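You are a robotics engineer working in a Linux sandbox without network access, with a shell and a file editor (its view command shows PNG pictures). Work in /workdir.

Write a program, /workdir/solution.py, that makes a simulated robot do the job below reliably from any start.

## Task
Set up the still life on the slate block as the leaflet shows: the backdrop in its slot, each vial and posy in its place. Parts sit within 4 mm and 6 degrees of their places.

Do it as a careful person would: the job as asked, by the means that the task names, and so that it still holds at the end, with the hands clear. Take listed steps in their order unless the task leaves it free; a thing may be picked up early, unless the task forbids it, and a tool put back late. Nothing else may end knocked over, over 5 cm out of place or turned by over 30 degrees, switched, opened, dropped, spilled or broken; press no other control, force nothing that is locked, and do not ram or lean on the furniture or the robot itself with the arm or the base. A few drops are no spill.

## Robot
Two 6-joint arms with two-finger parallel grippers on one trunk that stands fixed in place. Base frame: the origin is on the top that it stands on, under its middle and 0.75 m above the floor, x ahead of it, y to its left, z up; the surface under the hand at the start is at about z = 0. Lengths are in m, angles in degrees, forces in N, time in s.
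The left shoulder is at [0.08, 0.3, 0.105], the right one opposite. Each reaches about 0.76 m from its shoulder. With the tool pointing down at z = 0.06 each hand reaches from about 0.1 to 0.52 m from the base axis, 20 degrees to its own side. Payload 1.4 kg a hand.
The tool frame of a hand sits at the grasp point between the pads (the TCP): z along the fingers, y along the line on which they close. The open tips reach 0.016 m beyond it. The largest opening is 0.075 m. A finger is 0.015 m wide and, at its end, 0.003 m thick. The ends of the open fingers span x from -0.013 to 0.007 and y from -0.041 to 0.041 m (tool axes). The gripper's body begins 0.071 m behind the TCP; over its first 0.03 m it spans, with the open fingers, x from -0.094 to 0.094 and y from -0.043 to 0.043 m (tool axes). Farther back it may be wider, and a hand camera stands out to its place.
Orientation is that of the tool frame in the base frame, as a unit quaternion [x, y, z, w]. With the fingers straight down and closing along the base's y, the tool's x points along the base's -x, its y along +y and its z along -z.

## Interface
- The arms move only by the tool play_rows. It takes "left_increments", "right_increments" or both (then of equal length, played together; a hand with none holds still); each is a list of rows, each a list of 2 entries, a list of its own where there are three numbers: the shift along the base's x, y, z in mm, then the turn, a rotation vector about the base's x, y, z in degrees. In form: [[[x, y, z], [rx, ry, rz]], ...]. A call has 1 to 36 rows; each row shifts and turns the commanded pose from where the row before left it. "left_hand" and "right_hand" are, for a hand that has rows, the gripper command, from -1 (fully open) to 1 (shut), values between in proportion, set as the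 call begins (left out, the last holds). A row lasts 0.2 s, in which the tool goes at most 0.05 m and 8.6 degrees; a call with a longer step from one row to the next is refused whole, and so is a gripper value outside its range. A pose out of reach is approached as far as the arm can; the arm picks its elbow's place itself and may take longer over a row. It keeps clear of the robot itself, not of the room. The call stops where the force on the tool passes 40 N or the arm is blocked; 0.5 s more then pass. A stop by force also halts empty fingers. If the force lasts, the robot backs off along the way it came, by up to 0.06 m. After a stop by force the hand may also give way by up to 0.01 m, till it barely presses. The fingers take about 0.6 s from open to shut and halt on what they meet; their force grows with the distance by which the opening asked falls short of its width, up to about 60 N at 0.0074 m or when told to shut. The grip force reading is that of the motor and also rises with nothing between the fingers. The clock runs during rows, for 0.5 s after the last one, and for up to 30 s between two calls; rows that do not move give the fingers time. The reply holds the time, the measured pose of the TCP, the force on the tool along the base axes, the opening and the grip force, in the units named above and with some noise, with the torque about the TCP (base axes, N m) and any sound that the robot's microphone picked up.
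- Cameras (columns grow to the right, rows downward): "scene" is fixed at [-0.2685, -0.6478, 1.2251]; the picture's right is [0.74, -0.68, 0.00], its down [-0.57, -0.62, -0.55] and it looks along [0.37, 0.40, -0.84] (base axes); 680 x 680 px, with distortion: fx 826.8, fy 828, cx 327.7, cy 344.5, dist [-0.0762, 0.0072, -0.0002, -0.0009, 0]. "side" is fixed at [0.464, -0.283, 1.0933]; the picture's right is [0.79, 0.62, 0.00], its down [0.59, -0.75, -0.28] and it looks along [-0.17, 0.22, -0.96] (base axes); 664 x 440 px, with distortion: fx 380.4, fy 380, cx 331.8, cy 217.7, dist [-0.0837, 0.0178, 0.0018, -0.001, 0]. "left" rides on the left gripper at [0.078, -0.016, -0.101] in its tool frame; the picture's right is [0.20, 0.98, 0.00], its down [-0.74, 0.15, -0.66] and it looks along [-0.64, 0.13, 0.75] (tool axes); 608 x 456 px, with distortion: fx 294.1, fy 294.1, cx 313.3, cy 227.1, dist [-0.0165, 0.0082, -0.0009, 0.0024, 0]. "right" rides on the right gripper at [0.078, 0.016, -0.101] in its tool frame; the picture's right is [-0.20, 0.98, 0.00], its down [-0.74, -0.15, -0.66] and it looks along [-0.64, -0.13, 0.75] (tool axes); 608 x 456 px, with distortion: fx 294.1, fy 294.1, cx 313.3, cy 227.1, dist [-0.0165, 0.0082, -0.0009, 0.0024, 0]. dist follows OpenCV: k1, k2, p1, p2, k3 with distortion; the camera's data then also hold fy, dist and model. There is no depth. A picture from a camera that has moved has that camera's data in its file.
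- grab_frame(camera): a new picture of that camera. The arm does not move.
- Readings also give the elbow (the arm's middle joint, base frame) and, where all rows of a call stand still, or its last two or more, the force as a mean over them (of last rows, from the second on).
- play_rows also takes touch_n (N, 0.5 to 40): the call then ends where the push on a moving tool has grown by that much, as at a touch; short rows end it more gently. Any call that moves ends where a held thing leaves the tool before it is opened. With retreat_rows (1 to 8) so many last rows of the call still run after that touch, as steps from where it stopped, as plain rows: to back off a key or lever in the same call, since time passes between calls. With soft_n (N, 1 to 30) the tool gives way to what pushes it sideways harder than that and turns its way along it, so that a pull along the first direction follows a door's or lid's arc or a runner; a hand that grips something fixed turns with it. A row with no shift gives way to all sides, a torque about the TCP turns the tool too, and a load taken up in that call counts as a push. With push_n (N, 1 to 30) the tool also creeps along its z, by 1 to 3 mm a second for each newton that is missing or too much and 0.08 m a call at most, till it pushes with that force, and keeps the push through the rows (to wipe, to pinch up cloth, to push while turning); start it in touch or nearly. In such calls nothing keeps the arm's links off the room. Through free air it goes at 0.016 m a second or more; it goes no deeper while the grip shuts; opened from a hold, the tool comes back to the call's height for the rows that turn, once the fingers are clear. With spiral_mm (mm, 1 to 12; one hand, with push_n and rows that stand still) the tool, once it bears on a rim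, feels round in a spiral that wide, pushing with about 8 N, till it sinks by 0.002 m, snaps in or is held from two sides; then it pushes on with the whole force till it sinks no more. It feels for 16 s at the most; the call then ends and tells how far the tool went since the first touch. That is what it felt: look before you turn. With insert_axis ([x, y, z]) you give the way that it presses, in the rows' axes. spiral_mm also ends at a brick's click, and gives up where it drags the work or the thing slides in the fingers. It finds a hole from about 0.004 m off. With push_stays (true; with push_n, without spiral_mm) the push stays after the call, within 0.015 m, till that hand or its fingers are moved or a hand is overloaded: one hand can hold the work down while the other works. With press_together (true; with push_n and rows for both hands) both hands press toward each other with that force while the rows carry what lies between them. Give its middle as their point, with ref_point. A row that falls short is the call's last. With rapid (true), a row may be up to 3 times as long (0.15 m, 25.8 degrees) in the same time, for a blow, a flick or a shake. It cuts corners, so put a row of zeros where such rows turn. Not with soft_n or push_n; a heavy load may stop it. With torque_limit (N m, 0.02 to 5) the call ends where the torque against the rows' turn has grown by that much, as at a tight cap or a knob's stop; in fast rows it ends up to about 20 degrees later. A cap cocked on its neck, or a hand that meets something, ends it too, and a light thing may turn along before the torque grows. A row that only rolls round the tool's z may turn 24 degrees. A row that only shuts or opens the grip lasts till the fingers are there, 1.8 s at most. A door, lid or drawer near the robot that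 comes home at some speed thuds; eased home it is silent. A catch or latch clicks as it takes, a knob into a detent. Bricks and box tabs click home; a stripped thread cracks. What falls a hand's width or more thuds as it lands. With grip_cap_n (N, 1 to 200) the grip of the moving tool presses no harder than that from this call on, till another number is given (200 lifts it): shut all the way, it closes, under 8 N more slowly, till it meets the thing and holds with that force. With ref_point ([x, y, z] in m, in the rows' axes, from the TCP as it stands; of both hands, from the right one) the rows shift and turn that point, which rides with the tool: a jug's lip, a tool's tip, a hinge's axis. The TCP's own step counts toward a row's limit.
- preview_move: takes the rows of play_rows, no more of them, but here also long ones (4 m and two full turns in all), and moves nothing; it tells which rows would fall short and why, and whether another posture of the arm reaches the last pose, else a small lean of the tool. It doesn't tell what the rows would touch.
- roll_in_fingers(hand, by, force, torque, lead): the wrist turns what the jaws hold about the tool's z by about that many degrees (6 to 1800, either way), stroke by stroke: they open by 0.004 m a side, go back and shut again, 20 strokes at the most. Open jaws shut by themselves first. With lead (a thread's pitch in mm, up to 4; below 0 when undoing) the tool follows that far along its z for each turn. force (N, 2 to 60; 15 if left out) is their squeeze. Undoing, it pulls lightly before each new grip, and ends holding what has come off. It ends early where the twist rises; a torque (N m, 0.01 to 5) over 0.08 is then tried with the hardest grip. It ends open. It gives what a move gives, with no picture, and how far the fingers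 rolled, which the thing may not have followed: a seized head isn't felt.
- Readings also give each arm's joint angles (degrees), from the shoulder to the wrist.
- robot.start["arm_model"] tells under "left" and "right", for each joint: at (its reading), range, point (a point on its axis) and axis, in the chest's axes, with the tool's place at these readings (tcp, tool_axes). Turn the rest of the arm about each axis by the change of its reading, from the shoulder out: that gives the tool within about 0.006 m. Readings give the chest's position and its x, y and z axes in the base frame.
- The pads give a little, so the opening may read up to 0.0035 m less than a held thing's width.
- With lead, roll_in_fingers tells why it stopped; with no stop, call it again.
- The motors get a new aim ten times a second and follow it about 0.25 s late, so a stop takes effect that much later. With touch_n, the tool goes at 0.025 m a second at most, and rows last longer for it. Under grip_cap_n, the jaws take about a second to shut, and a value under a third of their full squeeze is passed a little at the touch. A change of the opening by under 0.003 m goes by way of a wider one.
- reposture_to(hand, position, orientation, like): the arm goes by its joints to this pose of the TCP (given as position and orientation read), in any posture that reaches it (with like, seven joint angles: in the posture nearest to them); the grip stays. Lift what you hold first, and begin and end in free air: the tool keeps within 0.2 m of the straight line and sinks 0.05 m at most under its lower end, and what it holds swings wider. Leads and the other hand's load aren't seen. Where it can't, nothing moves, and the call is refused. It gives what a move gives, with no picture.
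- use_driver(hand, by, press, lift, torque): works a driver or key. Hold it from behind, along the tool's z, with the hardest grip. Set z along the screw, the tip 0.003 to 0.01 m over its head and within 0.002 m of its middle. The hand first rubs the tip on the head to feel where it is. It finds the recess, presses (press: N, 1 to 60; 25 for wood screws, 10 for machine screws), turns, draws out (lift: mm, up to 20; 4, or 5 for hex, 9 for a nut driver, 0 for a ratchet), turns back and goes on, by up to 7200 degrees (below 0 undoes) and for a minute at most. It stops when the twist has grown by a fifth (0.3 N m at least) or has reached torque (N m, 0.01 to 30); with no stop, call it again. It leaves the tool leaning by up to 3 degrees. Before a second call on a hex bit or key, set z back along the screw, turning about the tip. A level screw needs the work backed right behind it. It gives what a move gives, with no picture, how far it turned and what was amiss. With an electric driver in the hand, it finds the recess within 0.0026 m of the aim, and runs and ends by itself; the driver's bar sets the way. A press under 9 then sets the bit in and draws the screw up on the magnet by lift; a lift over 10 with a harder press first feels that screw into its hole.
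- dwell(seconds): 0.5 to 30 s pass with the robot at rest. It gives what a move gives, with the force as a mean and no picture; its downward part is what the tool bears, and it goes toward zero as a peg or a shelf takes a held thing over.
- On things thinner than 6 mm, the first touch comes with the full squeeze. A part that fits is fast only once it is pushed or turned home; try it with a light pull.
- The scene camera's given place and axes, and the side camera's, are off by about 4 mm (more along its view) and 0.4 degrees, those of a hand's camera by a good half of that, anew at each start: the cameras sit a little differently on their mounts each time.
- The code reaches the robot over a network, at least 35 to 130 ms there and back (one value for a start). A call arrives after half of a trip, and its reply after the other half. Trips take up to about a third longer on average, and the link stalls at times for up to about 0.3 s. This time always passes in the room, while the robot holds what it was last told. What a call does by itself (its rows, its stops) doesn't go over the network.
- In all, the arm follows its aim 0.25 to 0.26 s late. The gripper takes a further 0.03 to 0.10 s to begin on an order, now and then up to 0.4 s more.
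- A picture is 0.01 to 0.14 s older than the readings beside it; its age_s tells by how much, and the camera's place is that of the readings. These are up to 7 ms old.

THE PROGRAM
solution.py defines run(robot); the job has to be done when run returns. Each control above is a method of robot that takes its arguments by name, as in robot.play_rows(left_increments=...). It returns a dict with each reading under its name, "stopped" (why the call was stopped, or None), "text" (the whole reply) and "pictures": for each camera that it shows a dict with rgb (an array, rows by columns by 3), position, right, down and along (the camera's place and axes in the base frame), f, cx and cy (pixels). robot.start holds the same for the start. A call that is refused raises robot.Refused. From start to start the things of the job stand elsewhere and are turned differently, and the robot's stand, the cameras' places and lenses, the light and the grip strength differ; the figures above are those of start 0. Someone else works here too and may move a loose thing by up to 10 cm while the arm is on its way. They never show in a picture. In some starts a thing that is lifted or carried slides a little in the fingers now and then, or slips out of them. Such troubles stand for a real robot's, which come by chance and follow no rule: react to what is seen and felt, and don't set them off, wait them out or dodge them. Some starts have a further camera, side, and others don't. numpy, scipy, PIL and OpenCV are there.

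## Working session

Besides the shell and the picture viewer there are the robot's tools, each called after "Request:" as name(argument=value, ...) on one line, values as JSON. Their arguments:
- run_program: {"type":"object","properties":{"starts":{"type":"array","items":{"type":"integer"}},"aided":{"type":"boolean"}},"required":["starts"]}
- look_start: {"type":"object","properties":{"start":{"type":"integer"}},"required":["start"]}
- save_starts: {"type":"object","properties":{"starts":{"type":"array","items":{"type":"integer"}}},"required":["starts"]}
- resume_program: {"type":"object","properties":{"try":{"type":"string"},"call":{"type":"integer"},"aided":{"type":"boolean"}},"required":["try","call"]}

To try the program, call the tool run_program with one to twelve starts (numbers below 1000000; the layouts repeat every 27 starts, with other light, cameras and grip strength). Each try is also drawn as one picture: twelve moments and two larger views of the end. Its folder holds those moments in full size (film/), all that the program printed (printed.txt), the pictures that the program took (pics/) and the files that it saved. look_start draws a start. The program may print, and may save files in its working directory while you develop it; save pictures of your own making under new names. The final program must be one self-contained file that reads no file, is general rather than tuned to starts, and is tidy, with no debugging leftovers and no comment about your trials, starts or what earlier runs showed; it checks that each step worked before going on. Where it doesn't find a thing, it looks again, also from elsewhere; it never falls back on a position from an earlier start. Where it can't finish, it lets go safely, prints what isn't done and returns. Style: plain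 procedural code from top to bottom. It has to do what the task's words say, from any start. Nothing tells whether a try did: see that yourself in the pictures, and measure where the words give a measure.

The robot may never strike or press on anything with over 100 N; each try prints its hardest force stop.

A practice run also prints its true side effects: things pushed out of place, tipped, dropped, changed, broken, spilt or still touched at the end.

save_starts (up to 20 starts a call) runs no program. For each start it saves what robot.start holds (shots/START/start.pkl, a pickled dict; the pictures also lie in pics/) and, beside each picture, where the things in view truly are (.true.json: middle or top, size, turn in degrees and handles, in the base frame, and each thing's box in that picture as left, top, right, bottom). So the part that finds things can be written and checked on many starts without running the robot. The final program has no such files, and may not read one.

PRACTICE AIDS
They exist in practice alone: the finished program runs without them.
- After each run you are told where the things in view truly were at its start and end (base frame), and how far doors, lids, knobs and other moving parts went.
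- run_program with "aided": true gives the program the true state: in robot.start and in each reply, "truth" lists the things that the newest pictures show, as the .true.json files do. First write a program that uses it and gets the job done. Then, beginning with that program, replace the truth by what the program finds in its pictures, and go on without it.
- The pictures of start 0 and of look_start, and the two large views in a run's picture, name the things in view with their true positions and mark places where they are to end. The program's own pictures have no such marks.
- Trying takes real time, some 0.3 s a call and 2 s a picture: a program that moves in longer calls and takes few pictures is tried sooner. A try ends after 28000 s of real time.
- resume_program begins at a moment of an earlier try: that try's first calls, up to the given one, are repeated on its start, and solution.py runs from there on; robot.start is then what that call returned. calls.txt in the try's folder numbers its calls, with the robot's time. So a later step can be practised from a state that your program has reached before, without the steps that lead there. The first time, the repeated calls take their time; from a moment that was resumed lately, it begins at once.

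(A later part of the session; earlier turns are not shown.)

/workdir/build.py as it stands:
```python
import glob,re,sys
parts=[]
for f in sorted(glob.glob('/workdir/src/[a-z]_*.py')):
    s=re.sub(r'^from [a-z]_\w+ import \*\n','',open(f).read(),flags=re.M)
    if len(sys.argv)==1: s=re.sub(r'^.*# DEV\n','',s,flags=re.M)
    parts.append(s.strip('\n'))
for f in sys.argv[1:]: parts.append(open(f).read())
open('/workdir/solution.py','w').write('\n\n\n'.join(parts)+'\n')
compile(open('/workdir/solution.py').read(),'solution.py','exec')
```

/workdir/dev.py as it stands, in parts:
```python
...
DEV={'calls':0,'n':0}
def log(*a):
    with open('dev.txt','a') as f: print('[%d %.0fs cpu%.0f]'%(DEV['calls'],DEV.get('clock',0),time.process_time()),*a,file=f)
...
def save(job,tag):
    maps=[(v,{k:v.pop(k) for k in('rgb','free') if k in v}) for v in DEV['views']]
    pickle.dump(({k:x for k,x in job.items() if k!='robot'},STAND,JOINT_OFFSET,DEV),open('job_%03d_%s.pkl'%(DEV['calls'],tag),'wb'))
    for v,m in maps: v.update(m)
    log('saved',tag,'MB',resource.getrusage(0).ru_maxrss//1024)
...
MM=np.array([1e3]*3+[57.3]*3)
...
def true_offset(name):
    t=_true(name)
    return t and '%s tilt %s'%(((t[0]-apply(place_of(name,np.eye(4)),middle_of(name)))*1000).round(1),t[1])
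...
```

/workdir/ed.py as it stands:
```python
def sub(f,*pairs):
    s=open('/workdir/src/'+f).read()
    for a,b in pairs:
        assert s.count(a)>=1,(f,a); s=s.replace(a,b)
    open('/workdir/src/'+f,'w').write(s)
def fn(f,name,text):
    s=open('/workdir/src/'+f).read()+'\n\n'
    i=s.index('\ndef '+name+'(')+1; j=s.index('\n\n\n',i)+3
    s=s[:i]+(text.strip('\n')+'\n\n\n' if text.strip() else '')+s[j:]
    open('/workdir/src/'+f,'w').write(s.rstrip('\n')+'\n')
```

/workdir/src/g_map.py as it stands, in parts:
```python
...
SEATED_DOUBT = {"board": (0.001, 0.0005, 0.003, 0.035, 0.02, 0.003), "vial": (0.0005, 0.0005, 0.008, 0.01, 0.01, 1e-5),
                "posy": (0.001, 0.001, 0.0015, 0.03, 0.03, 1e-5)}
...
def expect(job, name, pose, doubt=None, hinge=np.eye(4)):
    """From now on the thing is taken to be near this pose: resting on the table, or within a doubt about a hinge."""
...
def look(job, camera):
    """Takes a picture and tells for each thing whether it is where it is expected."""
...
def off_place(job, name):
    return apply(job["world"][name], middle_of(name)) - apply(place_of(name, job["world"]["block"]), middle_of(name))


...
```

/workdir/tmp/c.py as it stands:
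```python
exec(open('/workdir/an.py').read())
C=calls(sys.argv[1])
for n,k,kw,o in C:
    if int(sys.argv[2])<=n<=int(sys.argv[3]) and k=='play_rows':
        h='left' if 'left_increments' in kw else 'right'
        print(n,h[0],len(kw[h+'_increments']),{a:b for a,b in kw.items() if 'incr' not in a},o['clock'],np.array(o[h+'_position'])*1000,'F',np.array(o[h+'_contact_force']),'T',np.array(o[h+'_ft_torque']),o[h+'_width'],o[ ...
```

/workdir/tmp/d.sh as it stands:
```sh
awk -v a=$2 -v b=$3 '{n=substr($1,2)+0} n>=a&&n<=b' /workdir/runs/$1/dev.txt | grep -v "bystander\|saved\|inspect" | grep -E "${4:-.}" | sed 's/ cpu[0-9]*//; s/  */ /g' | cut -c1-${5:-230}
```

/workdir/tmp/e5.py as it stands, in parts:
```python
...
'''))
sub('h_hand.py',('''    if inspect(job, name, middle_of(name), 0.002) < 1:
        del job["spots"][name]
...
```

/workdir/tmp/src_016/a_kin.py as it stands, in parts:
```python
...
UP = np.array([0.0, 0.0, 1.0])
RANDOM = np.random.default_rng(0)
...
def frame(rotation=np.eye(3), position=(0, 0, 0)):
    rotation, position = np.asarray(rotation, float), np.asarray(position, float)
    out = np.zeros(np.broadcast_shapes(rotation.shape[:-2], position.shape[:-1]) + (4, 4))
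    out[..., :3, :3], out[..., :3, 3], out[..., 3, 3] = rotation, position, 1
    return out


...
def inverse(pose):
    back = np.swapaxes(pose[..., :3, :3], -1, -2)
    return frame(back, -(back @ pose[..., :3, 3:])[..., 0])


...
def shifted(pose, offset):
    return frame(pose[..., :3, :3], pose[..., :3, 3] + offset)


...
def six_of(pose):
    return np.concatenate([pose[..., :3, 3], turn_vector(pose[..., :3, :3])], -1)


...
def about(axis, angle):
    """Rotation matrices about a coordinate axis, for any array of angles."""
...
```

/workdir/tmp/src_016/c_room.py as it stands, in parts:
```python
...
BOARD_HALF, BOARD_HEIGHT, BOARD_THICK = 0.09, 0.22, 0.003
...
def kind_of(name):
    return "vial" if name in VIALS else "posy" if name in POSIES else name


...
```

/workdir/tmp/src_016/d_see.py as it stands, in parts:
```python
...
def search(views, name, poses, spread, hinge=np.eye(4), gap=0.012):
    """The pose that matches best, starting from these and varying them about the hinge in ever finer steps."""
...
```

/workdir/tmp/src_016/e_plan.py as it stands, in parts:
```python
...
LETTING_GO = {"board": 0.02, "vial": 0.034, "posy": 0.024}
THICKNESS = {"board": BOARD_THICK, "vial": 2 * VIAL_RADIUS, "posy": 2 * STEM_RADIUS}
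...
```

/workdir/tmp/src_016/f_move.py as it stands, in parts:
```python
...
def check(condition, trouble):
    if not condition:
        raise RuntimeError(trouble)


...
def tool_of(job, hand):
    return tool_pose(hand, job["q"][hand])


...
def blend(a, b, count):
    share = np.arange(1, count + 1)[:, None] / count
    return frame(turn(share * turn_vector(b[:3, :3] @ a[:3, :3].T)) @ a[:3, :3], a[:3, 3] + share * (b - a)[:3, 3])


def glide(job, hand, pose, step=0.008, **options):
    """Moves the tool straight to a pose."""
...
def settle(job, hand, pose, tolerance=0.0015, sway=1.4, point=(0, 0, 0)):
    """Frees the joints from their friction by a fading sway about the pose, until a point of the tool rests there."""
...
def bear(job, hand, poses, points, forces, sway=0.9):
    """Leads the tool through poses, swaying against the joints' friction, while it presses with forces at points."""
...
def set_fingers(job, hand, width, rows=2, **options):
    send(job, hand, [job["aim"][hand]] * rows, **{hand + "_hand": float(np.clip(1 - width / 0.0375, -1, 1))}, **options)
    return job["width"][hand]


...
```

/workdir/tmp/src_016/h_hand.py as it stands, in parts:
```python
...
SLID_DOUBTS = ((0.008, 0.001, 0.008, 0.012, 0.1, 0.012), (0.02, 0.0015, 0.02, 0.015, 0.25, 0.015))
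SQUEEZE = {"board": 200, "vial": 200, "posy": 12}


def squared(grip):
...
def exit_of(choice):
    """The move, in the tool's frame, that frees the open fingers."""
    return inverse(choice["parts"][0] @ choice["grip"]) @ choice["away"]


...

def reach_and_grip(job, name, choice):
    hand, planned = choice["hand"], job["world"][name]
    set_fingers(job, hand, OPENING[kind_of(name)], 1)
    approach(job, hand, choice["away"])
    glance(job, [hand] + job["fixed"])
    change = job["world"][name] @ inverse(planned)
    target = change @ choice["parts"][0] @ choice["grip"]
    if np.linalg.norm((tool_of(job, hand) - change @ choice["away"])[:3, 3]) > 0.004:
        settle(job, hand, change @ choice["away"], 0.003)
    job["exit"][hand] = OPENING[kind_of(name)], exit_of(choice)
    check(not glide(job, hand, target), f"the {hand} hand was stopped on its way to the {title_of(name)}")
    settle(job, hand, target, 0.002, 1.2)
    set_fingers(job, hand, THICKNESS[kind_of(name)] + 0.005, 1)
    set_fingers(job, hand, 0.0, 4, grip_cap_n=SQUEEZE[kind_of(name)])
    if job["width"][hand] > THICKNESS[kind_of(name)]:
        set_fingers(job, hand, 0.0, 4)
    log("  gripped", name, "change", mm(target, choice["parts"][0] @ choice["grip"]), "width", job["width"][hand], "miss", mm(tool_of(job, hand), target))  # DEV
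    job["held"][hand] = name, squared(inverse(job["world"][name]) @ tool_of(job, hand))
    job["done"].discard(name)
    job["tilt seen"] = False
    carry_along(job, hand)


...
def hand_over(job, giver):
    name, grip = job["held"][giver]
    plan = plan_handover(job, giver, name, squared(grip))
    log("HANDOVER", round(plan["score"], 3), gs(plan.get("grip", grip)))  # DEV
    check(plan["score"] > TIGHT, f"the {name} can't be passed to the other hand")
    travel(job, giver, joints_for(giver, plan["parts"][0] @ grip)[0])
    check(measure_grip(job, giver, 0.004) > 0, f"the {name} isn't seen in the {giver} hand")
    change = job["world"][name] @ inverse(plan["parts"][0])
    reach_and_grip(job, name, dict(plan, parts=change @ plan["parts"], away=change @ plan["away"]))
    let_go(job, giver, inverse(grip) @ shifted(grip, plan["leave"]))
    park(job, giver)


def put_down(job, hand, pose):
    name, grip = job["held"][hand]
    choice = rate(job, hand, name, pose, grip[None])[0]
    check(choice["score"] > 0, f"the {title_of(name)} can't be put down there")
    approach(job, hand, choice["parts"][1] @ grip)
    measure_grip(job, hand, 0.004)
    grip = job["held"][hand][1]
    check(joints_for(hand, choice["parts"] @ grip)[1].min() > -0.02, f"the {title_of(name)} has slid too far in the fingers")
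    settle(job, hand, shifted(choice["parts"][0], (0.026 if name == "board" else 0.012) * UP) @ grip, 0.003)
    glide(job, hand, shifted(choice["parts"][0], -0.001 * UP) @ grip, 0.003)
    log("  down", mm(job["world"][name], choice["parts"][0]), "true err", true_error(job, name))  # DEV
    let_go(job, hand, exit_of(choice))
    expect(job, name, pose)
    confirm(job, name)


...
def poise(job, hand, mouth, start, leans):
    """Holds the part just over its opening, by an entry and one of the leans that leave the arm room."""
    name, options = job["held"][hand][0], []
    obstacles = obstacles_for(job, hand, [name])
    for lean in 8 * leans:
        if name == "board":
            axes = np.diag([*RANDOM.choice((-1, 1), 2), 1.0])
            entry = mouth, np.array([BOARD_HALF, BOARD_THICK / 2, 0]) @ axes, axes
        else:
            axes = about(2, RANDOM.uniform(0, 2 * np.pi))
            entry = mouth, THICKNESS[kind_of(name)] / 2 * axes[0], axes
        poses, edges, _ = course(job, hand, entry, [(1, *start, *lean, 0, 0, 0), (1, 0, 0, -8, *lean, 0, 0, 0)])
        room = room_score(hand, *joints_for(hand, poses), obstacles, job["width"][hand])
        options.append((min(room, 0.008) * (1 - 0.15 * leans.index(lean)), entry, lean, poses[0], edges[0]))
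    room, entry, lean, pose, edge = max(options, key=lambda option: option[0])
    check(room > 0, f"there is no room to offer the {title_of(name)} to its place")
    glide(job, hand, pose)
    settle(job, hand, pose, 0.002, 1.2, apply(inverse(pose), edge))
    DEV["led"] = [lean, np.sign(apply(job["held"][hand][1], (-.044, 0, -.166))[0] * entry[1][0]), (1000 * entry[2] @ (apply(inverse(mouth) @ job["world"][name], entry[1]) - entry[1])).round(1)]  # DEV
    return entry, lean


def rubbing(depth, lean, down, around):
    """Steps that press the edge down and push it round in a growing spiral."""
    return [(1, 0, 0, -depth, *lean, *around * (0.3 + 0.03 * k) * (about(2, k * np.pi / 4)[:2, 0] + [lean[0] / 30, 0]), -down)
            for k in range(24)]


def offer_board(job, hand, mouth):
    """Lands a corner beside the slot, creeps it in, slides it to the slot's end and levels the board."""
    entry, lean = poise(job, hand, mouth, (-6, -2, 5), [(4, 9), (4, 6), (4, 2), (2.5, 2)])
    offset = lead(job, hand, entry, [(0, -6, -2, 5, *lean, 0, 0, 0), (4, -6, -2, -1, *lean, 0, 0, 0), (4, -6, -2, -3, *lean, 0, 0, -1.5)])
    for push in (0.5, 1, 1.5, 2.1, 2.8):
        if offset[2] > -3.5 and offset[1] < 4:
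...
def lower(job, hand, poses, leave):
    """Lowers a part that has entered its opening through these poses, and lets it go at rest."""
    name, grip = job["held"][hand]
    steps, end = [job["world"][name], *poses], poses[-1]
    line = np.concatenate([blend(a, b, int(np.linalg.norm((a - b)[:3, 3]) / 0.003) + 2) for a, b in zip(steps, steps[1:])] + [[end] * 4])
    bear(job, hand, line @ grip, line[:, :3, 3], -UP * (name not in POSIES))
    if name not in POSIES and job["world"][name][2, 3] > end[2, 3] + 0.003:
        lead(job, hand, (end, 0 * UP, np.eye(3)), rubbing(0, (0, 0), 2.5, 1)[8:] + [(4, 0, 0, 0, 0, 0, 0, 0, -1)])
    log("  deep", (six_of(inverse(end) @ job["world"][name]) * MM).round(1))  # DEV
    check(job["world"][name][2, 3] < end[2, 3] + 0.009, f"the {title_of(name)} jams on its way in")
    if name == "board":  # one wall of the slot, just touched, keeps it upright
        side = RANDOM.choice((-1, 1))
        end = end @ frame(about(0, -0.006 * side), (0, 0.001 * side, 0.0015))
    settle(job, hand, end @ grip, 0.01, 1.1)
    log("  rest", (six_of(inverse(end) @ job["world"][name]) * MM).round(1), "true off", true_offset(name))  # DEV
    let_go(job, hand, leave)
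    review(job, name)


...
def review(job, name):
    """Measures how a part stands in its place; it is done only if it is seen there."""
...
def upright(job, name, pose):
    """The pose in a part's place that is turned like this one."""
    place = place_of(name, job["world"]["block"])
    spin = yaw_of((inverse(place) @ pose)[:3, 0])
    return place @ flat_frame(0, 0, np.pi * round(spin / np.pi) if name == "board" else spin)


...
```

Request:
run_program(starts=[35,34], aided=true)

```text
start 35: the program ran to its end; ended at 291 s after 167 calls; force stops 0; side effects: sl backdrop is still touched; picture: runs/017_start35/film.png
truly, at the start (base frame, m): slate block middle [0.316, -0.24, 0.015], turned 173.0 degrees; backdrop board middle [0.45, 0.032, 0.116], turned -118.0 degrees; short glass vial middle [0.332, -0.123, 0.028], turned -56.0 degrees; pink dried posy middle [0.336, -0.427, 0.02], turned -92.0 degrees; medium glass vial middle [0.325, 0.139, 0.036], turned -123.0 degrees; yellow dried posy middle [0.266, -0.425, 0.02], turned -92.0 degrees; tall glass vial middle [0.294, 0.206, 0.044], turned -101.0 degrees; teal dried posy middle [0.405, -0.429, 0.02], turned -92.0 degrees; stem rest middle [0.338, -0.352, 0.007], turned -92.0 degrees; slotted block middle [0.451, 0.031, 0.013], turned -118.0 degrees; clear pane middle [0.276, 0.663, 0.095], turned -90.0 degrees; slotted block middle [0.277, 0.663, 0.013], turned -90.0 degrees
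truly, at the end (base frame, m): slate block middle [0.316, -0.24, 0.015], turned 173.0 degrees; backdrop board middle [0.313, -0.271, 0.118], turned 173.0 degrees; short glass vial middle [0.332, -0.123, 0.028], turned -56.0 degrees; pink dried posy middle [0.336, -0.427, 0.02], turned -92.0 degrees; medium glass vial middle [0.325, 0.139, 0.036], turned -123.0 degrees; yellow dried posy middle [0.266, -0.425, 0.02], turned -92.0 degrees; tall glass vial middle [0.294, 0.206, 0.044], turned -101.0 degrees; teal dried posy middle [0.405, -0.429, 0.02], turned -92.0 degrees; stem rest middle [0.338, -0.352, 0.007], turned -92.0 degrees; slotted block middle [0.451, 0.031, 0.013], turned -118.0 degrees; still life leaflet middle [0.629, -0.171, 0.133], turned -90.0 degrees

start 34: the program ran to its end; ended at 403 s after 208 calls; force stops 0; side effects: sl backdrop is still touched; picture: runs/017_start34/film.png
truly, at the start (base frame, m): slate block middle [0.247, -0.383, 0.015], turned 129.0 degrees; backdrop board middle [0.221, 0.098, 0.116], turned -67.0 degrees; short glass vial middle [0.385, -0.124, 0.028], turned 90.0 degrees; pink dried posy middle [0.543, -0.274, 0.02], turned -34.0 degrees; medium glass vial middle [0.329, -0.229, 0.036], turned -12.0 degrees; yellow dried posy middle [0.504, -0.333, 0.02], turned -34.0 degrees; tall glass vial middle [0.072, 0.08, 0.044], turned -37.0 degrees; teal dried posy middle [0.582, -0.216, 0.02], turned -34.0 degrees; stem rest middle [0.481, -0.233, 0.007], turned -34.0 degrees; slotted block middle [0.223, 0.099, 0.013], turned -67.0 degrees; still life leaflet middle [0.583, 0.021, 0.133], turned -46.0 degrees
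truly, at the end (base frame, m): slate block middle [0.251, -0.324, 0.015], turned 129.0 degrees; backdrop board middle [0.228, -0.343, 0.118], turned 129.0 degrees; short glass vial middle [0.385, -0.124, 0.028], turned 90.0 degrees; pink dried posy middle [0.543, -0.274, 0.02], turned -34.0 degrees; medium glass vial middle [0.329, -0.229, 0.036], turned -12.0 degrees; yellow dried posy middle [0.504, -0.333, 0.02], turned -34.0 degrees; tall glass vial middle [0.072, 0.08, 0.044], turned -37.0 degrees; teal dried posy middle [0.582, -0.216, 0.02], turned -34.0 degrees; stem rest middle [0.481, -0.233, 0.007], turned -34.0 degrees; slotted block middle [0.223, 0.099, 0.013], turned -67.0 degrees; still life leaflet middle [0.583, 0.021, 0.133], turned -46.0 degrees
no longer seen where it was: block
```

```bash
cd /workdir; for s in 35 34; do echo == $s; grep -E "SER|TROUBLE|FOUND|OFFER|confirmed" runs/017_start$s/dev.txt | sed 's/ cpu[0-9]*//; s/  */ /g' | cut -c1-260; done
```

```text
== 35
[96 247s] OFFER board 1 (4, 9) 1.0 [-5.9 -1.4 5.5] [-2.7 -4.2 -1.5] [-2.7 -3. -1.5] [-2.7 -2.9 -1.5] [-4.4 1.6 -3.7] [-0.9 -0.6 -7. ] [ 1.3 -0.5 -13. ] true off [ 1.1 1.4 10. ] tilt 0
[101 259s] SER shut 0.00:-0.48/-0.3(30) T [-0.8 0.1 1. ] tilt 0
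[108 260s] SER w6.1 0.00:-0.38/0.1(30) 0.00:-0.10/0.0(31) 0.00:-0.26/0.0(31) 0.00:-0.14/0.0(30) 0.00:-0.20/0.1(30) 0.00:-0.17/0.0(31) T [-0.8 0.1 0. ] tilt 0
[115 262s] SER w20.2 0.00:-0.17/0.3(40) 0.00:-0.16/0.2(42) 0.00:-0.21/0.2(42) 0.00:-0.14/0.0(41) 0.00:-0.16/0.3(41) 0.00:-0.20/0.2(41) T [-0.8 0.1 0. ] tilt 0
[119 269s] SER shut 0.00:0.05/-0.3(28) T [-0.9 1.1 0. ] tilt 0
[126 270s] SER w6.1 0.00:0.33/0.4(29) 0.00:0.36/0.4(27) 0.00:0.58/0.4(28) 0.00:0.42/0.4(28) 0.00:0.48/0.5(28) 0.00:0.41/0.4(28) T [-0.9 1.1 0. ] tilt 0
[133 273s] SER w8.3 0.00:0.68/0.7(31) 0.00:0.65/0.7(31) 0.00:0.64/0.7(31) 0.00:0.71/0.6(31) 0.00:0.72/0.5(31) 0.00:0.62/0.7(32) T [-0.9 1.1 0. ] tilt 0
[140 275s] SER w12.3 0.00:0.68/0.6(38) 0.00:0.64/0.7(40) 0.00:0.68/0.7(38) 0.00:0.70/0.7(39) 0.00:0.74/0.7(38) 0.00:0.68/0.7(39) T [-0.9 1.1 0. ] tilt 0
[147 277s] SER w20.3 0.00:0.85/0.9(40) 0.00:0.86/0.9(42) 0.00:0.83/1.0(40) 0.00:0.82/0.9(41) 0.00:0.83/0.9(38) 0.00:0.80/0.9(41) T [-0.9 1.1 0. ] tilt 0
[151 284s] SER shut 0.00:-0.53/-0.9(31) T [-0.8 0.1 0. ] tilt 0
[158 285s] SER w6.1 0.00:0.44/0.1(31) 0.00:1.34/-0.1(31) 0.00:-0.35/0.6(28) 0.00:0.01/-0.1(31) 0.00:-1.26/-0.1(29) 0.00:0.45/0.0(31) T [-0.7 -0.9 0. ] tilt 0
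[165 287s] SER w20.2 0.00:-5.84/-0.7(32) 0.00:-2.78/-1.7(22) 0.00:-6.04/-0.5(35) 0.00:-6.35/-0.7(29) 0.00:-7.91/0.0(39) 0.00:-4.67/-1.1(27) T [-0.3 4.2 0. ] tilt 2
== 34
[50 123s] TROUBLE no longer seen where it was: block ['work_on', 'calibrate', 'glance']
[55 126s] FOUND block [ 246.77 -323.79 -0. ] [ 0. -0. 1.] true err [-0. -0. 15.] tilt 0.0/0
[62 141s] confirmed block true err [-0. -0. 15.] tilt 0.0/0
[133 349s] OFFER board 1 (4, 9) 1.0 [-5.7 -1.3 5.1] [-4.6 -1.6 -0.3] [-6. 1.2 -4.5] [ -6.1 0.3 -11.6] [ -0.8 0.9 -13.2] true off [ 1.7 -0.2 10. ] tilt 0
[139 365s] SER shut 0.00:0.76/1.7(43) T [-0.3 -1.2 0. ] tilt 0
[146 366s] SER w6.1 0.00:0.21/0.2(41) 0.00:0.20/0.2(42) 0.00:0.20/0.2(42) 0.00:0.18/0.3(42) 0.00:0.27/0.3(41) 0.00:0.31/0.3(41) T [-0.3 -1.2 0. ] tilt 0
[153 368s] SER w20.1 0.00:-0.36/-0.3(57) 0.00:-0.37/-0.3(58) 0.00:-0.34/-0.3(58) 0.00:-0.34/-0.3(58) 0.00:-0.37/-0.3(58) 0.00:-0.38/-0.3(59) T [-0.3 -1.2 0. ] tilt 0
[159 380s] SER shut 0.00:0.82/1.4(42) T [-0.3 -1.2 0. ] tilt 0
[166 382s] SER w6.1 0.00:-0.03/0.0(41) 0.00:-0.02/0.0(41) 0.00:-0.01/0.0(41) 0.00:-0.02/0.0(41) 0.00:0.03/0.1(41) 0.00:-0.01/0.1(41) T [-0.3 -1.2 0. ] tilt 0
[173 384s] SER w9.9 0.00:0.05/0.0(44) 0.00:0.02/0.1(44) 0.00:0.02/0.1(43) 0.00:0.00/0.1(43) 0.00:0.02/0.1(44) 0.00:0.02/0.1(43) T [-0.3 -1.2 0. ] tilt 0
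[180 385s] SER w12.9 0.00:0.02/0.0(48) 0.00:0.03/0.0(48) 0.00:0.06/0.0(48) 0.00:0.03/0.0(48) 0.00:0.05/-0.0(48) 0.00:0.04/-0.0(48) T [-0.3 -1.2 0. ] tilt 0
[187 387s] SER w20.1 0.00:-0.01/0.0(59) 0.00:-0.02/0.0(59) 0.00:0.04/0.0(57) 0.00:-0.04/0.1(59) 0.00:-0.02/0.1(60) 0.00:0.01/0.1(59) T [-0.3 -1.2 0. ] tilt 0
[192 396s] SER shut 0.00:0.64/1.4(43) T [-0.3 -1.2 0. ] tilt 0
[199 398s] SER w6.1 0.00:-0.62/0.0(42) 0.00:-0.84/-0.0(42) 0.00:-0.85/0.0(43) 0.00:-0.84/-0.0(43) 0.00:-0.87/-0.0(43) 0.00:-0.85/-0.0(43) T [-1.1 -0.5 0. ] tilt 0
[206 399s] SER w20.1 0.00:-0.28/0.5(61) 0.00:-0.29/0.5(62) 0.00:-0.27/0.5(62) 0.00:-0.27/0.5(61) 0.00:-0.28/0.5(62) 0.00:-0.31/0.5(62) T [-1.1 -0.5 0. ] tilt 0
```

```bash
cd /workdir && cat > tmp/x7.py <<'E'
# board release recipes, many quick cycles
XR=np.random.default_rng()
_let_go=let_go
def let_go(job,hand,leave):
    name,grip=job['held'][hand]
    if name!='board' or np.linalg.norm(off_place(job,name))>.02: return _let_go(job,hand,leave)
    end=upright(job,name,job['world'][name]); DEV['x']=(hand,leave,end); save(job,'xstart')
    R=list(itertools.product((200,4),(0,1),(-.5,1.)))*4
    for k in XR.permutation(len(R)):
        cap,cage,z=R[k]
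        off=end@frame(about(0,XR.uniform(-.04,.04)),(0,0,.003)); goal=shifted(end,z*.001*UP)
        line=np.concatenate([blend(end,off,3),[off],blend(off,end,3),[end]*4])
        bear(job,hand,line@grip,line[:,:3,3],-UP)
        settle(job,hand,goal@grip,.0012,1.1)
        m=(six_of(inverse(end)@job['world'][name])*MM).round(1); a=true_offset(name); F=job['reply'][hand+'_contact_force']
        if cap<200: set_fingers(job,hand,0,3,grip_cap_n=cap)
        w=job['width'][hand],job['reply'][hand+'_grasp_force']
        if cage: set_fingers(job,hand,.006,5)
        set_fingers(job,hand,.024,7)
        log('RECIPE',cap,cage,z,'est',m,'w',w,round(job['width'][hand],4),a,'>',true_offset(name))
        set_fingers(job,hand,.008,1,grip_cap_n=200); set_fingers(job,hand,0,4)
    raise SystemExit
_run=run
def run(robot):
    try: _run(robot)
    except SystemExit: pass
E
python build.py dev.py tmp/x7.py
```

```text
(no output)
```

Request:
run_program(starts=[55,61,62,58,79,60], aided=true)

```text
start 55: the program ran to its end; ended at 679 s after 304 calls; force stops 0; side effects: sl backdrop is still touched; picture: runs/018_start55/film.png
truly, at the start (base frame, m): slate block middle [0.304, -0.091, 0.015], turned 145.0 degrees; backdrop board middle [0.245, 0.095, 0.116], turned -44.0 degrees; short glass vial middle [0.139, 0.039, 0.028], turned -156.0 degrees; pink dried posy middle [0.475, -0.343, 0.02], turned -36.0 degrees; medium glass vial middle [0.138, -0.102, 0.036], turned 17.0 degrees; yellow dried posy middle [0.434, -0.399, 0.02], turned -36.0 degrees; tall glass vial middle [0.178, 0.076, 0.044], turned -46.0 degrees; teal dried posy middle [0.517, -0.287, 0.02], turned -36.0 degrees; stem rest middle [0.415, -0.299, 0.007], turned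 -36.0 degrees; slotted block middle [0.247, 0.096, 0.013], turned -44.0 degrees; still life leaflet middle [0.502, 0.066, 0.133], turned -46.0 degrees
truly, at the end (base frame, m): slate block middle [0.304, -0.091, 0.015], turned 145.0 degrees; backdrop board middle [0.287, -0.116, 0.118], turned -35.0 degrees; short glass vial middle [0.139, 0.039, 0.028], turned -156.0 degrees; pink dried posy middle [0.475, -0.343, 0.02], turned -36.0 degrees; medium glass vial middle [0.138, -0.102, 0.036], turned 17.0 degrees; yellow dried posy middle [0.434, -0.399, 0.02], turned -36.0 degrees; tall glass vial middle [0.178, 0.076, 0.044], turned -46.0 degrees; teal dried posy middle [0.517, -0.287, 0.02], turned -36.0 degrees; stem rest middle [0.415, -0.299, 0.007], turned -36.0 degrees; slotted block middle [0.247, 0.094, 0.013], turned -44.0 degrees; still life leaflet middle [0.502, 0.066, 0.133], turned -46.0 degrees

start 61: the program ran to its end; ended at 710 s after 306 calls; force stops 0; side effects: sl backdrop is still touched; picture: runs/018_start61/film.png
truly, at the start (base frame, m): slate block middle [0.247, -0.383, 0.015], turned 129.0 degrees; backdrop board middle [0.221, 0.098, 0.116], turned -67.0 degrees; short glass vial middle [0.385, -0.124, 0.028], turned 90.0 degrees; pink dried posy middle [0.543, -0.274, 0.02], turned -34.0 degrees; medium glass vial middle [0.329, -0.229, 0.036], turned -12.0 degrees; yellow dried posy middle [0.504, -0.333, 0.02], turned -34.0 degrees; tall glass vial middle [0.072, 0.08, 0.044], turned -37.0 degrees; teal dried posy middle [0.582, -0.216, 0.02], turned -34.0 degrees; stem rest middle [0.481, -0.233, 0.007], turned -34.0 degrees; slotted block middle [0.223, 0.099, 0.013], turned -67.0 degrees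; still life leaflet middle [0.583, 0.021, 0.133], turned -46.0 degrees
truly, at the end (base frame, m): slate block middle [0.247, -0.383, 0.015], turned 129.0 degrees; backdrop board middle [0.223, -0.401, 0.118], turned 129.0 degrees; short glass vial middle [0.385, -0.124, 0.028], turned 90.0 degrees; pink dried posy middle [0.543, -0.274, 0.02], turned -34.0 degrees; medium glass vial middle [0.329, -0.229, 0.036], turned -12.0 degrees; yellow dried posy middle [0.504, -0.333, 0.02], turned -34.0 degrees; tall glass vial middle [0.072, 0.08, 0.044], turned -37.0 degrees; teal dried posy middle [0.582, -0.216, 0.02], turned -34.0 degrees; stem rest middle [0.481, -0.233, 0.007], turned -34.0 degrees; still life leaflet middle [0.583, 0.021, 0.133], turned -46.0 degrees; slotted block middle [0.222, 0.098, 0.013], turned -67.0 degrees

start 62: the program ran to its end; ended at 749 s after 327 calls; force stops 0; side effects: sl backdrop is still touched; picture: runs/018_start62/film.png
truly, at the start (base frame, m): slate block middle [0.316, -0.24, 0.015], turned 173.0 degrees; backdrop board middle [0.45, 0.032, 0.116], turned -118.0 degrees; short glass vial middle [0.332, -0.123, 0.028], turned -56.0 degrees; pink dried posy middle [0.336, -0.427, 0.02], turned -92.0 degrees; medium glass vial middle [0.325, 0.139, 0.036], turned -123.0 degrees; yellow dried posy middle [0.266, -0.425, 0.02], turned -92.0 degrees; tall glass vial middle [0.294, 0.206, 0.044], turned -101.0 degrees; teal dried posy middle [0.405, -0.429, 0.02], turned -92.0 degrees; stem rest middle [0.338, -0.352, 0.007], turned -92.0 degrees; slotted block middle [0.451, 0.031, 0.013], turned -118.0 degrees; clear pane middle [0.276, 0.663, 0.095], turned -90.0 degrees; slotted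 block middle [0.277, 0.663, 0.013], turned -90.0 degrees
truly, at the end (base frame, m): slate block middle [0.316, -0.24, 0.015], turned 173.0 degrees; backdrop board middle [0.312, -0.271, 0.118], turned 173.0 degrees; short glass vial middle [0.332, -0.123, 0.028], turned -56.0 degrees; pink dried posy middle [0.336, -0.427, 0.02], turned -92.0 degrees; medium glass vial middle [0.325, 0.139, 0.036], turned -123.0 degrees; yellow dried posy middle [0.266, -0.425, 0.02], turned -92.0 degrees; tall glass vial middle [0.294, 0.206, 0.044], turned -101.0 degrees; teal dried posy middle [0.405, -0.429, 0.02], turned -92.0 degrees; stem rest middle [0.338, -0.352, 0.007], turned -92.0 degrees; slotted block middle [0.451, 0.031, 0.013], turned -118.0 degrees; still life leaflet middle [0.629, -0.171, 0.133], turned -90.0 degrees

start 58: the program ran to its end; ended at 700 s after 322 calls; force stops 0; side effects: sl backdrop is still touched; picture: runs/018_start58/film.png
truly, at the start (base frame, m): slate block middle [0.32, -0.086, 0.015], turned 56.0 degrees; backdrop board middle [0.284, 0.138, 0.116], turned -26.0 degrees; short glass vial middle [0.229, 0.071, 0.028], turned 25.0 degrees; pink dried posy middle [0.472, -0.301, 0.02], turned -32.0 degrees; medium glass vial middle [0.151, -0.059, 0.036], turned -121.0 degrees; yellow dried posy middle [0.435, -0.361, 0.02], turned -32.0 degrees; tall glass vial middle [0.178, 0.06, 0.044], turned -7.0 degrees; teal dried posy middle [0.509, -0.241, 0.02], turned -32.0 degrees; stem rest middle [0.408, -0.262, 0.007], turned -32.0 degrees; slotted block middle [0.285, 0.14, 0.013], turned -26.0 degrees; still life leaflet middle [0.638, -0.068, 0.133], turned -44.0 degrees
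truly, at the end (base frame, m): slate block middle [0.32, -0.086, 0.015], turned 56.0 degrees; backdrop board middle [0.295, -0.069, 0.118], turned -124.0 degrees; short glass vial middle [0.229, 0.071, 0.028], turned 25.0 degrees; pink dried posy middle [0.472, -0.301, 0.02], turned -32.0 degrees; medium glass vial middle [0.151, -0.059, 0.036], turned -121.0 degrees; yellow dried posy middle [0.435, -0.361, 0.02], turned -32.0 degrees; tall glass vial middle [0.178, 0.06, 0.044], turned -7.0 degrees; teal dried posy middle [0.509, -0.241, 0.02], turned -32.0 degrees; slotted block middle [0.285, 0.14, 0.013], turned -26.0 degrees; stem rest middle [0.408, -0.262, 0.007], turned -32.0 degrees; still life leaflet middle [0.638, -0.068, 0.133], turned -44.0 degrees

start 79: the program ran to its end; ended at 777 s after 338 calls; force stops 0; side effects: sl backdrop is still touched; picture: runs/018_start79/film.png
truly, at the start (base frame, m): slate block middle [0.381, -0.235, 0.015], turned 34.0 degrees; backdrop board middle [0.286, 0.019, 0.116], turned -35.0 degrees; short glass vial middle [0.263, -0.062, 0.028], turned 130.0 degrees; pink dried posy middle [0.552, -0.371, 0.02], turned -65.0 degrees; medium glass vial middle [0.407, -0.072, 0.036], turned -138.0 degrees; yellow dried posy middle [0.488, -0.401, 0.02], turned -65.0 degrees; tall glass vial middle [0.256, 0.161, 0.044], turned -69.0 degrees; teal dried posy middle [0.615, -0.341, 0.02], turned -65.0 degrees; slotted block middle [0.287, 0.021, 0.013], turned -35.0 degrees; still life leaflet middle [0.527, 0.076, 0.133], turned -47.0 degrees; stem rest middle [0.519, -0.303, 0.007], turned -65.0 degrees
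truly, at the end (base frame, m): slate block middle [0.382, -0.235, 0.015], turned 34.0 degrees; backdrop board middle [0.364, -0.21, 0.118], turned -146.0 degrees; short glass vial middle [0.263, -0.062, 0.028], turned 130.0 degrees; pink dried posy middle [0.552, -0.371, 0.02], turned -65.0 degrees; medium glass vial middle [0.407, -0.072, 0.036], turned -138.0 degrees; yellow dried posy middle [0.488, -0.401, 0.02], turned -65.0 degrees; tall glass vial middle [0.256, 0.161, 0.044], turned -69.0 degrees; teal dried posy middle [0.615, -0.341, 0.02], turned -65.0 degrees; slotted block middle [0.287, 0.021, 0.013], turned -35.0 degrees; still life leaflet middle [0.527, 0.076, 0.133], turned -47.0 degrees; stem rest middle [0.519, -0.303, 0.007], turned -65.0 degrees

start 60: the program ran to its end; ended at 845 s after 372 calls; force stops 0; side effects: sl backdrop is still touched; picture: runs/018_start60/film.png
truly, at the start (base frame, m): slate block middle [0.335, -0.269, 0.015], turned 39.0 degrees; backdrop board middle [0.294, 0.091, 0.116], turned -48.0 degrees; short glass vial middle [0.303, -0.097, 0.028], turned -143.0 degrees; pink dried posy middle [0.62, -0.359, 0.02], turned -28.0 degrees; medium glass vial middle [0.19, -0.048, 0.036], turned -70.0 degrees; yellow dried posy middle [0.587, -0.42, 0.02], turned -28.0 degrees; tall glass vial middle [0.238, 0.05, 0.044], turned -34.0 degrees; teal dried posy middle [0.654, -0.297, 0.02], turned -28.0 degrees; stem rest middle [0.555, -0.323, 0.007], turned -28.0 degrees; slotted block middle [0.296, 0.092, 0.013], turned -48.0 degrees; still life leaflet middle [0.512, 0.082, 0.133], turned -45.0 degrees
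truly, at the end (base frame, m): slate block middle [0.373, -0.188, 0.015], turned 39.0 degrees; backdrop board middle [0.353, -0.164, 0.118], turned -141.0 degrees; short glass vial middle [0.303, -0.097, 0.028], turned -143.0 degrees; pink dried posy middle [0.62, -0.359, 0.02], turned -28.0 degrees; medium glass vial middle [0.19, -0.048, 0.036], turned -70.0 degrees; yellow dried posy middle [0.587, -0.42, 0.02], turned -28.0 degrees; tall glass vial middle [0.238, 0.05, 0.044], turned -34.0 degrees; teal dried posy middle [0.654, -0.297, 0.02], turned -28.0 degrees; slotted block middle [0.296, 0.087, 0.013], turned -52.0 degrees; still life leaflet middle [0.512, 0.082, 0.133], turned -45.0 degrees; stem rest middle [0.555, -0.323, 0.007], turned -28.0 degrees
no longer seen where it was: block
```

```bash
cd /workdir; cat > tmp/rel3.py <<'E'
import re,glob,collections,numpy as np,sys
D=collections.defaultdict(list); rows=[]
for f in sorted(glob.glob('/workdir/runs/%s*/dev.txt'%sys.argv[1])):
    for l in open(f):
        m=re.search(r'RECIPE (\S+) (\S+) (\S+) est \[(.*?)\] w \((.*?)\) \S+ \[(.*?)\] tilt \d+ > \[(.*?)\] tilt (\d+)',l)
        if m:
            e,a,b=(np.array(m[k].split(),float) for k in (4,6,7)); rows.append((f[23:26],m[1],m[2],m[3],e,m[5],a,b,int(m[8])))
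for r in rows: D[r[1:4]].append(r)
for k in sorted(D):
    v=D[k]; print(k,'upright %d/%d'%(sum(r[8]==0 for r in v),len(v)),v[0][5],' '.join(''.join(str(r[8]) for r in v if r[0]==s) for s in sorted({r[0] for r in v})))
if len(sys.argv)>2:
    for r in rows:
        if r[2]==sys.argv[2] and r[1]==sys.argv[3]: print(r[0],r[3],r[4],r[6],r[7],r[8])
E
python tmp/rel3.py 018
```

```text
('200', '0', '-0.5') upright 5/24 0.0021, 54.1 1113 2100 3202 1123 0232 2130
('200', '0', '1.0') upright 9/24 0.0021, 53.4 0033 3111 0003 1021 0033 3201
('200', '1', '-0.5') upright 10/24 0.0021, 54.3 1301 1002 1102 0031 3100 1001
('200', '1', '1.0') upright 10/24 0.0021, 53.8 0002 2003 0120 0012 2232 3013
('4', '0', '-0.5') upright 6/24 0.0027, 6.3 2023 2101 1303 1102 1113 3100
('4', '0', '1.0') upright 12/24 0.0027, 6.1 0111 0300 0000 1321 2002 2200
('4', '1', '-0.5') upright 10/24 0.0027, 5.9 1313 0001 3301 0030 0013 0222
('4', '1', '1.0') upright 13/24 0.0027, 5.1 0022 0000 0000 2121 0210 0131
```

```bash
cd /workdir && cat >> tmp/rel3.py <<'E'
if len(sys.argv)==2:
    for s in sorted({r[0] for r in rows}):
        for cage in '01':
            v=sorted([r for r in rows if r[0]==s and r[2]==cage],key=lambda r:r[4][1]-r[4][3]*3.3)
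            print(s,cage,' '.join('%.1f%s:%+.0f'%(r[4][1]-r[4][3]*3.3,'c'*(r[1]=='4')+'^'*(r[3]=='1.0'),np.sign(r[7][1])*r[8]) for r in v).replace('+0','0').replace(':-0',':0'))
E
python tmp/rel3.py 018 | tail -12
```

```text
55/ 0 -0.4^:-3 -0.3^:0 -0.3c:-3 -0.3^:-3 -0.2c^:+1 -0.2:-3 -0.0:+1 0.0c^:0 0.2:+1 0.2c^:-1 0.2c:+2 0.4c:0 0.4c^:+1 0.5c:-2 0.6^:0 0.6:-1
55/ 1 -0.7^:0 -0.4c:+1 -0.3c:-3 -0.2:0 -0.2:-3 -0.1c^:-2 -0.0^:0 0.0c^:0 0.1:+1 0.1:+1 0.2c^:-2 0.2^:0 0.4c:-3 0.4c^:0 0.4c:-1 0.6^:-2
58/ 0 -0.8^:+1 -0.3^:+1 -0.3c:-2 -0.2:-1 -0.1c:-1 0.1c^:0 0.1c^:0 0.1c^:0 0.2^:+1 0.2:0 0.4c^:+3 0.4:0 0.7c:-1 0.7c:0 0.8^:-3 1.2:+2
58/ 1 -1.2c^:0 -1.1^:-3 -0.9^:0 -0.8^:0 -0.6c:0 -0.6c^:0 -0.2:0 -0.2:+2 0.0c^:0 0.1^:+2 0.4c:0 0.4c:0 0.5c:+1 1.1c^:0 1.1:0 1.2:+1
60/ 0 -1.2c^:0 -1.0:0 -0.8c:-3 -0.7c:+3 -0.7:+2 -0.4:-2 -0.3c:+1 -0.2c^:0 0.1c^:0 0.2^:0 0.2^:0 0.5c:0 0.6^:0 0.7^:-3 0.8c^:0 1.4:-3
60/ 1 -1.1c:-3 -0.6:-2 -0.5c^:0 -0.5^:-1 -0.2c^:0 -0.2:+1 0.1c^:0 0.2^:0 0.4c^:0 0.4^:-2 0.4:+1 0.5:0 0.6^:0 0.8c:0 0.9c:+1 1.2c:-3
61/ 0 -0.5c:0 -0.4c^:+1 -0.4c^:-3 -0.3:+2 -0.2c^:+2 -0.2^:-2 -0.1:+3 0.0^:-1 0.2:-1 0.2^:-1 0.2^:0 0.3c:+2 0.4c^:-1 0.4c:-1 0.5:-1 0.7c:+1
61/ 1 -0.6c:0 -0.3c^:+1 -0.3:+1 -0.1:+3 -0.1c^:-2 -0.1^:0 -0.1c^:+2 -0.1c:0 -0.0c:+3 -0.0:0 0.1c:0 0.2^:+1 0.3^:+2 0.3^:0 0.5:0 0.8c^:-1
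62/ 0 -0.3^:+3 -0.3^:0 -0.3c^:+2 -0.2:-2 -0.1:0 -0.1c:-1 -0.0c^:+2 0.0:+2 0.0c:-1 0.1c^:0 0.2c:+1 0.3^:0 0.4^:+3 0.5:+3 0.6c:+3 0.7c^:0
62/ 1 -1.0^:-2 -0.6c:+3 -0.5^:+2 -0.4^:-3 -0.4^:+2 -0.3c:0 -0.3:-1 -0.2c^:+2 -0.1c^:0 -0.0:+3 -0.0:0 0.1c:-1 0.1:0 0.1c^:-1 0.3c:0 0.5c^:0
79/ 0 -1.4:0 -1.1c^:+2 -0.6:+3 -0.4^:-1 -0.3^:0 0.1c:+3 0.1c^:0 0.4^:-2 0.4c:0 0.6^:-3 0.7c^:0 0.8c:-1 0.8c^:+2 0.9:+1 1.0:-2 1.0c:0
79/ 1 -1.2c:-2 -1.1:0 -0.8:+1 -0.8^:-1 -0.6c:0 -0.3c^:-3 -0.2^:+3 -0.2^:+3 -0.0c:+2 0.0c^:0 0.1c^:+1 0.1c^:-1 0.3^:0 0.3c:-2 0.4:0 0.6:-1
```

```bash
cd /workdir && python - <<'E'
exec(open('/workdir/ed.py').read())
sub('h_hand.py',
('''    set_fingers(job, hand, THICKNESS[kind_of(name)] + 0.005, 1)
    set_fingers(job, hand, 0.0, 4, grip_cap_n=SQUEEZE[kind_of(name)])
    if job["width"][hand] > THICKNESS[kind_of(name)]:
        set_fingers(job, hand, 0.0, 4)
    log(''','''    shut(job, hand, name)
    log('''),
('''def reach_and_grip(job, name, choice):''','''def shut(job, hand, name):
    set_fingers(job, hand, THICKNESS[kind_of(name)] + 0.005, 1)
    set_fingers(job, hand, 0.0, 4, grip_cap_n=SQUEEZE[kind_of(name)])
    if job["width"][hand] > THICKNESS[kind_of(name)]:
        set_fingers(job, hand, 0.0, 4)


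def reach_and_grip(job, name, choice):'''),
('''    if name == "board":  # one wall of the slot, just touched, keeps it upright
        side = RANDOM.choice((-1, 1))
        end = end @ frame(about(0, -0.006 * side), (0, 0.001 * side, 0.0015))
    settle(job, hand, end @ grip, 0.01, 1.1)
    log("  rest", (six_of(inverse(end) @ job["world"][name]) * MM).round(1), "true off", true_offset(name))  # DEV
    let_go(job, hand, leave)
    review(job, name)
''','''    if name == "board":
        balance(job, hand, end, leave)
    else:
        settle(job, hand, end @ grip, 0.01, 1.1)
        log("  rest", (six_of(inverse(end) @ job["world"][name]) * MM).round(1), "true off", true_offset(name))  # DEV
        release(job, hand, leave)
    withdraw(job, hand)
    review(job, name)


def balance(job, hand, end, leave):
    """Opens the fingers softly round the seated board, and grips it anew for as long as it topples against the slot's side."""
    name, grip = job["held"][hand]
    for again in range(MOST_BALANCINGS):
        if again:
            settle(job, hand, end @ grip, 0.01, 1.1)
            shut(job, hand, name)
            job["held"][hand] = name, inverse(end) @ tool_of(job, hand) @ frame(position=six_of(inverse(tool_of(job, hand)) @ end @ grip)[:3] * [0, 1, 0])
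        settle(job, hand, shifted(end, 0.0015 * UP) @ job["held"][hand][1], 0.0015, 1.1)
        set_fingers(job, hand, 0.0, 3, grip_cap_n=4)
        release(job, hand, leave)
        expect(job, name, end, SEATED_DOUBT[name])
        verdicts = [look(job, camera)[name] for camera in job["fixed"] + [hand]]
        del job["spots"][name]
        log("  BALANCE", verdicts, (1000 * off_place(job, name) @ job["world"]["block"][:3, :3]).round(1), "true", true_offset(name))  # DEV
        if sum(verdicts) > 0 and abs(off_place(job, name) @ end[:3, 1]) < 0.4 * BOARD_THICK:
            return
'''),
('SQUEEZE = {"board": 200, "vial": 200, "posy": 12}\n','SQUEEZE = {"board": 200, "vial": 200, "posy": 12}\nMOST_BALANCINGS = 8\n'),
('    let_go(job, giver, inverse(grip) @ shifted(grip, plan["leave"]))\n','    release(job, giver, inverse(grip) @ shifted(grip, plan["leave"]))\n    withdraw(job, giver)\n'),
('    let_go(job, hand, exit_of(choice))\n','    release(job, hand, exit_of(choice))\n    withdraw(job, hand)\n'),
)
fn('h_hand.py','let_go','''
def release(job, hand, leave):
    kind = kind_of(job["held"].pop(hand)[0])
    job["exit"][hand] = LETTING_GO[kind], leave
    set_fingers(job, hand, THICKNESS[kind] + 0.003, 5)
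    set_fingers(job, hand, LETTING_GO[kind], 4)


def withdraw(job, hand):
    check(not glide(job, hand, tool_of(job, hand) @ job["exit"][hand][1]), f"the {hand} hand was stopped as it withdrew")
    del job["exit"][hand]
''')
E
python tmp/c.py 016_start30 165 174 | cut -c1-400; sh tmp/d.sh 016_start30 55 200 . 200
```

```text
168 r 21 {} 377.9 [ 416.5 -214.4  195.3] F [-0.9 -1.2 -0.9] T [0.03 0.07 0.06] 0.0304 0.1 []
169 r 21 {} 383.2 [266.   -2.  231.1] F [-0.7  0.4  0.6] T [-0.01  0.05  0.01] 0.0304 0.1 ['stops so far: 1', 'stopped in row 21 (right hand): the arm was blocked; the commanded pose is now the measured one']
171 r 35 {} 391.7 [ 339.8 -132.1  150.8] F [-1.1  0.3  0.7] T [-0.02  0.05  0.04] 0.0304 0.1 ['stops so far: 1']
173 r 14 {} 395.9 [ 490.2 -137.1  249.3] F [-2.3 -1.  -1.8] T [-0.02 -0.04  0.  ] 0.0304 0.0 ['stops so far: 1']
[62 156s] TROUBLE no longer seen where it was: green vial ['work_on', 'calibrate', 'glance']
[67 160s] try green [ 297. -250. 0.] [0. 0. 1.] [0, 0, 0, 1] 42
[67 160s] try green [ 296. -246. 10.] [-0.06 1. 0. ] [0, 0, 0, 0] 0
[67 160s] try green [ 293. -191. 10.] [ 0.06 -1. -0. ] [0, 0, 0, -1] 0
[82 184s] try green [ 319. -282. 0.] [0. 0. 1.] [1, 1, 1, 1, 0, -1] 149
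[82 184s] try green [ 328. -322. 10.] [-0.17 0.99 0. ] [1, -1, 1, -1, 0, -1] 22
[82 184s] try green [ 319. -267. 10.] [ 0.17 -0.99 -0. ] [1, -1, 0, -1, 0, -1] 8
[82 184s] FOUND green [ 319.99 -285.93 0.42] [-0. -0. 1.] true err [-1. 0.4 0.4] tilt 0.0/0
[86 184s] confirmed green true err [-1.1 -0.2 0.2] tilt 0.0/0
[109 245s] TROUBLE no longer seen where it was: blue vial ['work_on', 'calibrate', 'glance']
[114 249s] try blue [267. -51. 0.] [0. 0. 1.] [0, 0, 0, 1] 34
[114 249s] try blue [270. 7. 10.] [ 0.31 -0.95 -0. ] [0, 0, 0, 0] 0
[119 257s] try blue [291. -65. 0.] [0. 0. 1.] [0, 1, 0, 0] 26
[119 257s] try blue [287. -75. 10.] [0.34 0.94 0. ] [0, 1, 0, 0] 26
[119 257s] try blue [312. -7. 10.] [-0.34 -0.94 -0. ] [0, 1, 0, 0] 26
[129 274s] try blue [286. -43. 0.] [0. 0. 1.] [-1, -1, 0, 1, 0, -1] 19
[129 274s] try blue [288. -96. 10.] [0.01 1. 0. ] [-1, -1, 0, -1, 0, 0] 0
[129 274s] try blue [288. -24. 10.] [-0.01 -1. -0. ] [-1, -1, 0, -1, 0, 0] 0
[140 294s] try blue [292. -63. 0.] [0. 0. 1.] [1, 1, 0, 1, 0, 0, 1, 1, 1, -1, 0, 1] 256
[140 294s] try blue [295. -91. 10.] [-0.2 0.98 0. ] [-1, -1, 0, -1, 0, 0, -1, -1, 0, -1, 0, 1] 3
[140 294s] try blue [281. -20. 10.] [ 0.2 -0.98 -0. ] [-1, 0, 0, -1, 0, 0, -1, -1, -1, -1, 0, 0] 0
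[140 294s] FOUND blue [291.47 -58.15 0.02] [-0. 0. 1.] true err [-0.2 1.6 0. ] tilt 0.0/0
[144 294s] confirmed blue true err [-0. 1.3 0. ] tilt 0.0/0
[169 383s] STOPPED stopped in row 21 (right hand): the arm was blocked; the commanded pose is now the measured one
[188 428s] PLAN board 0.02 right (0,210,60) None
```

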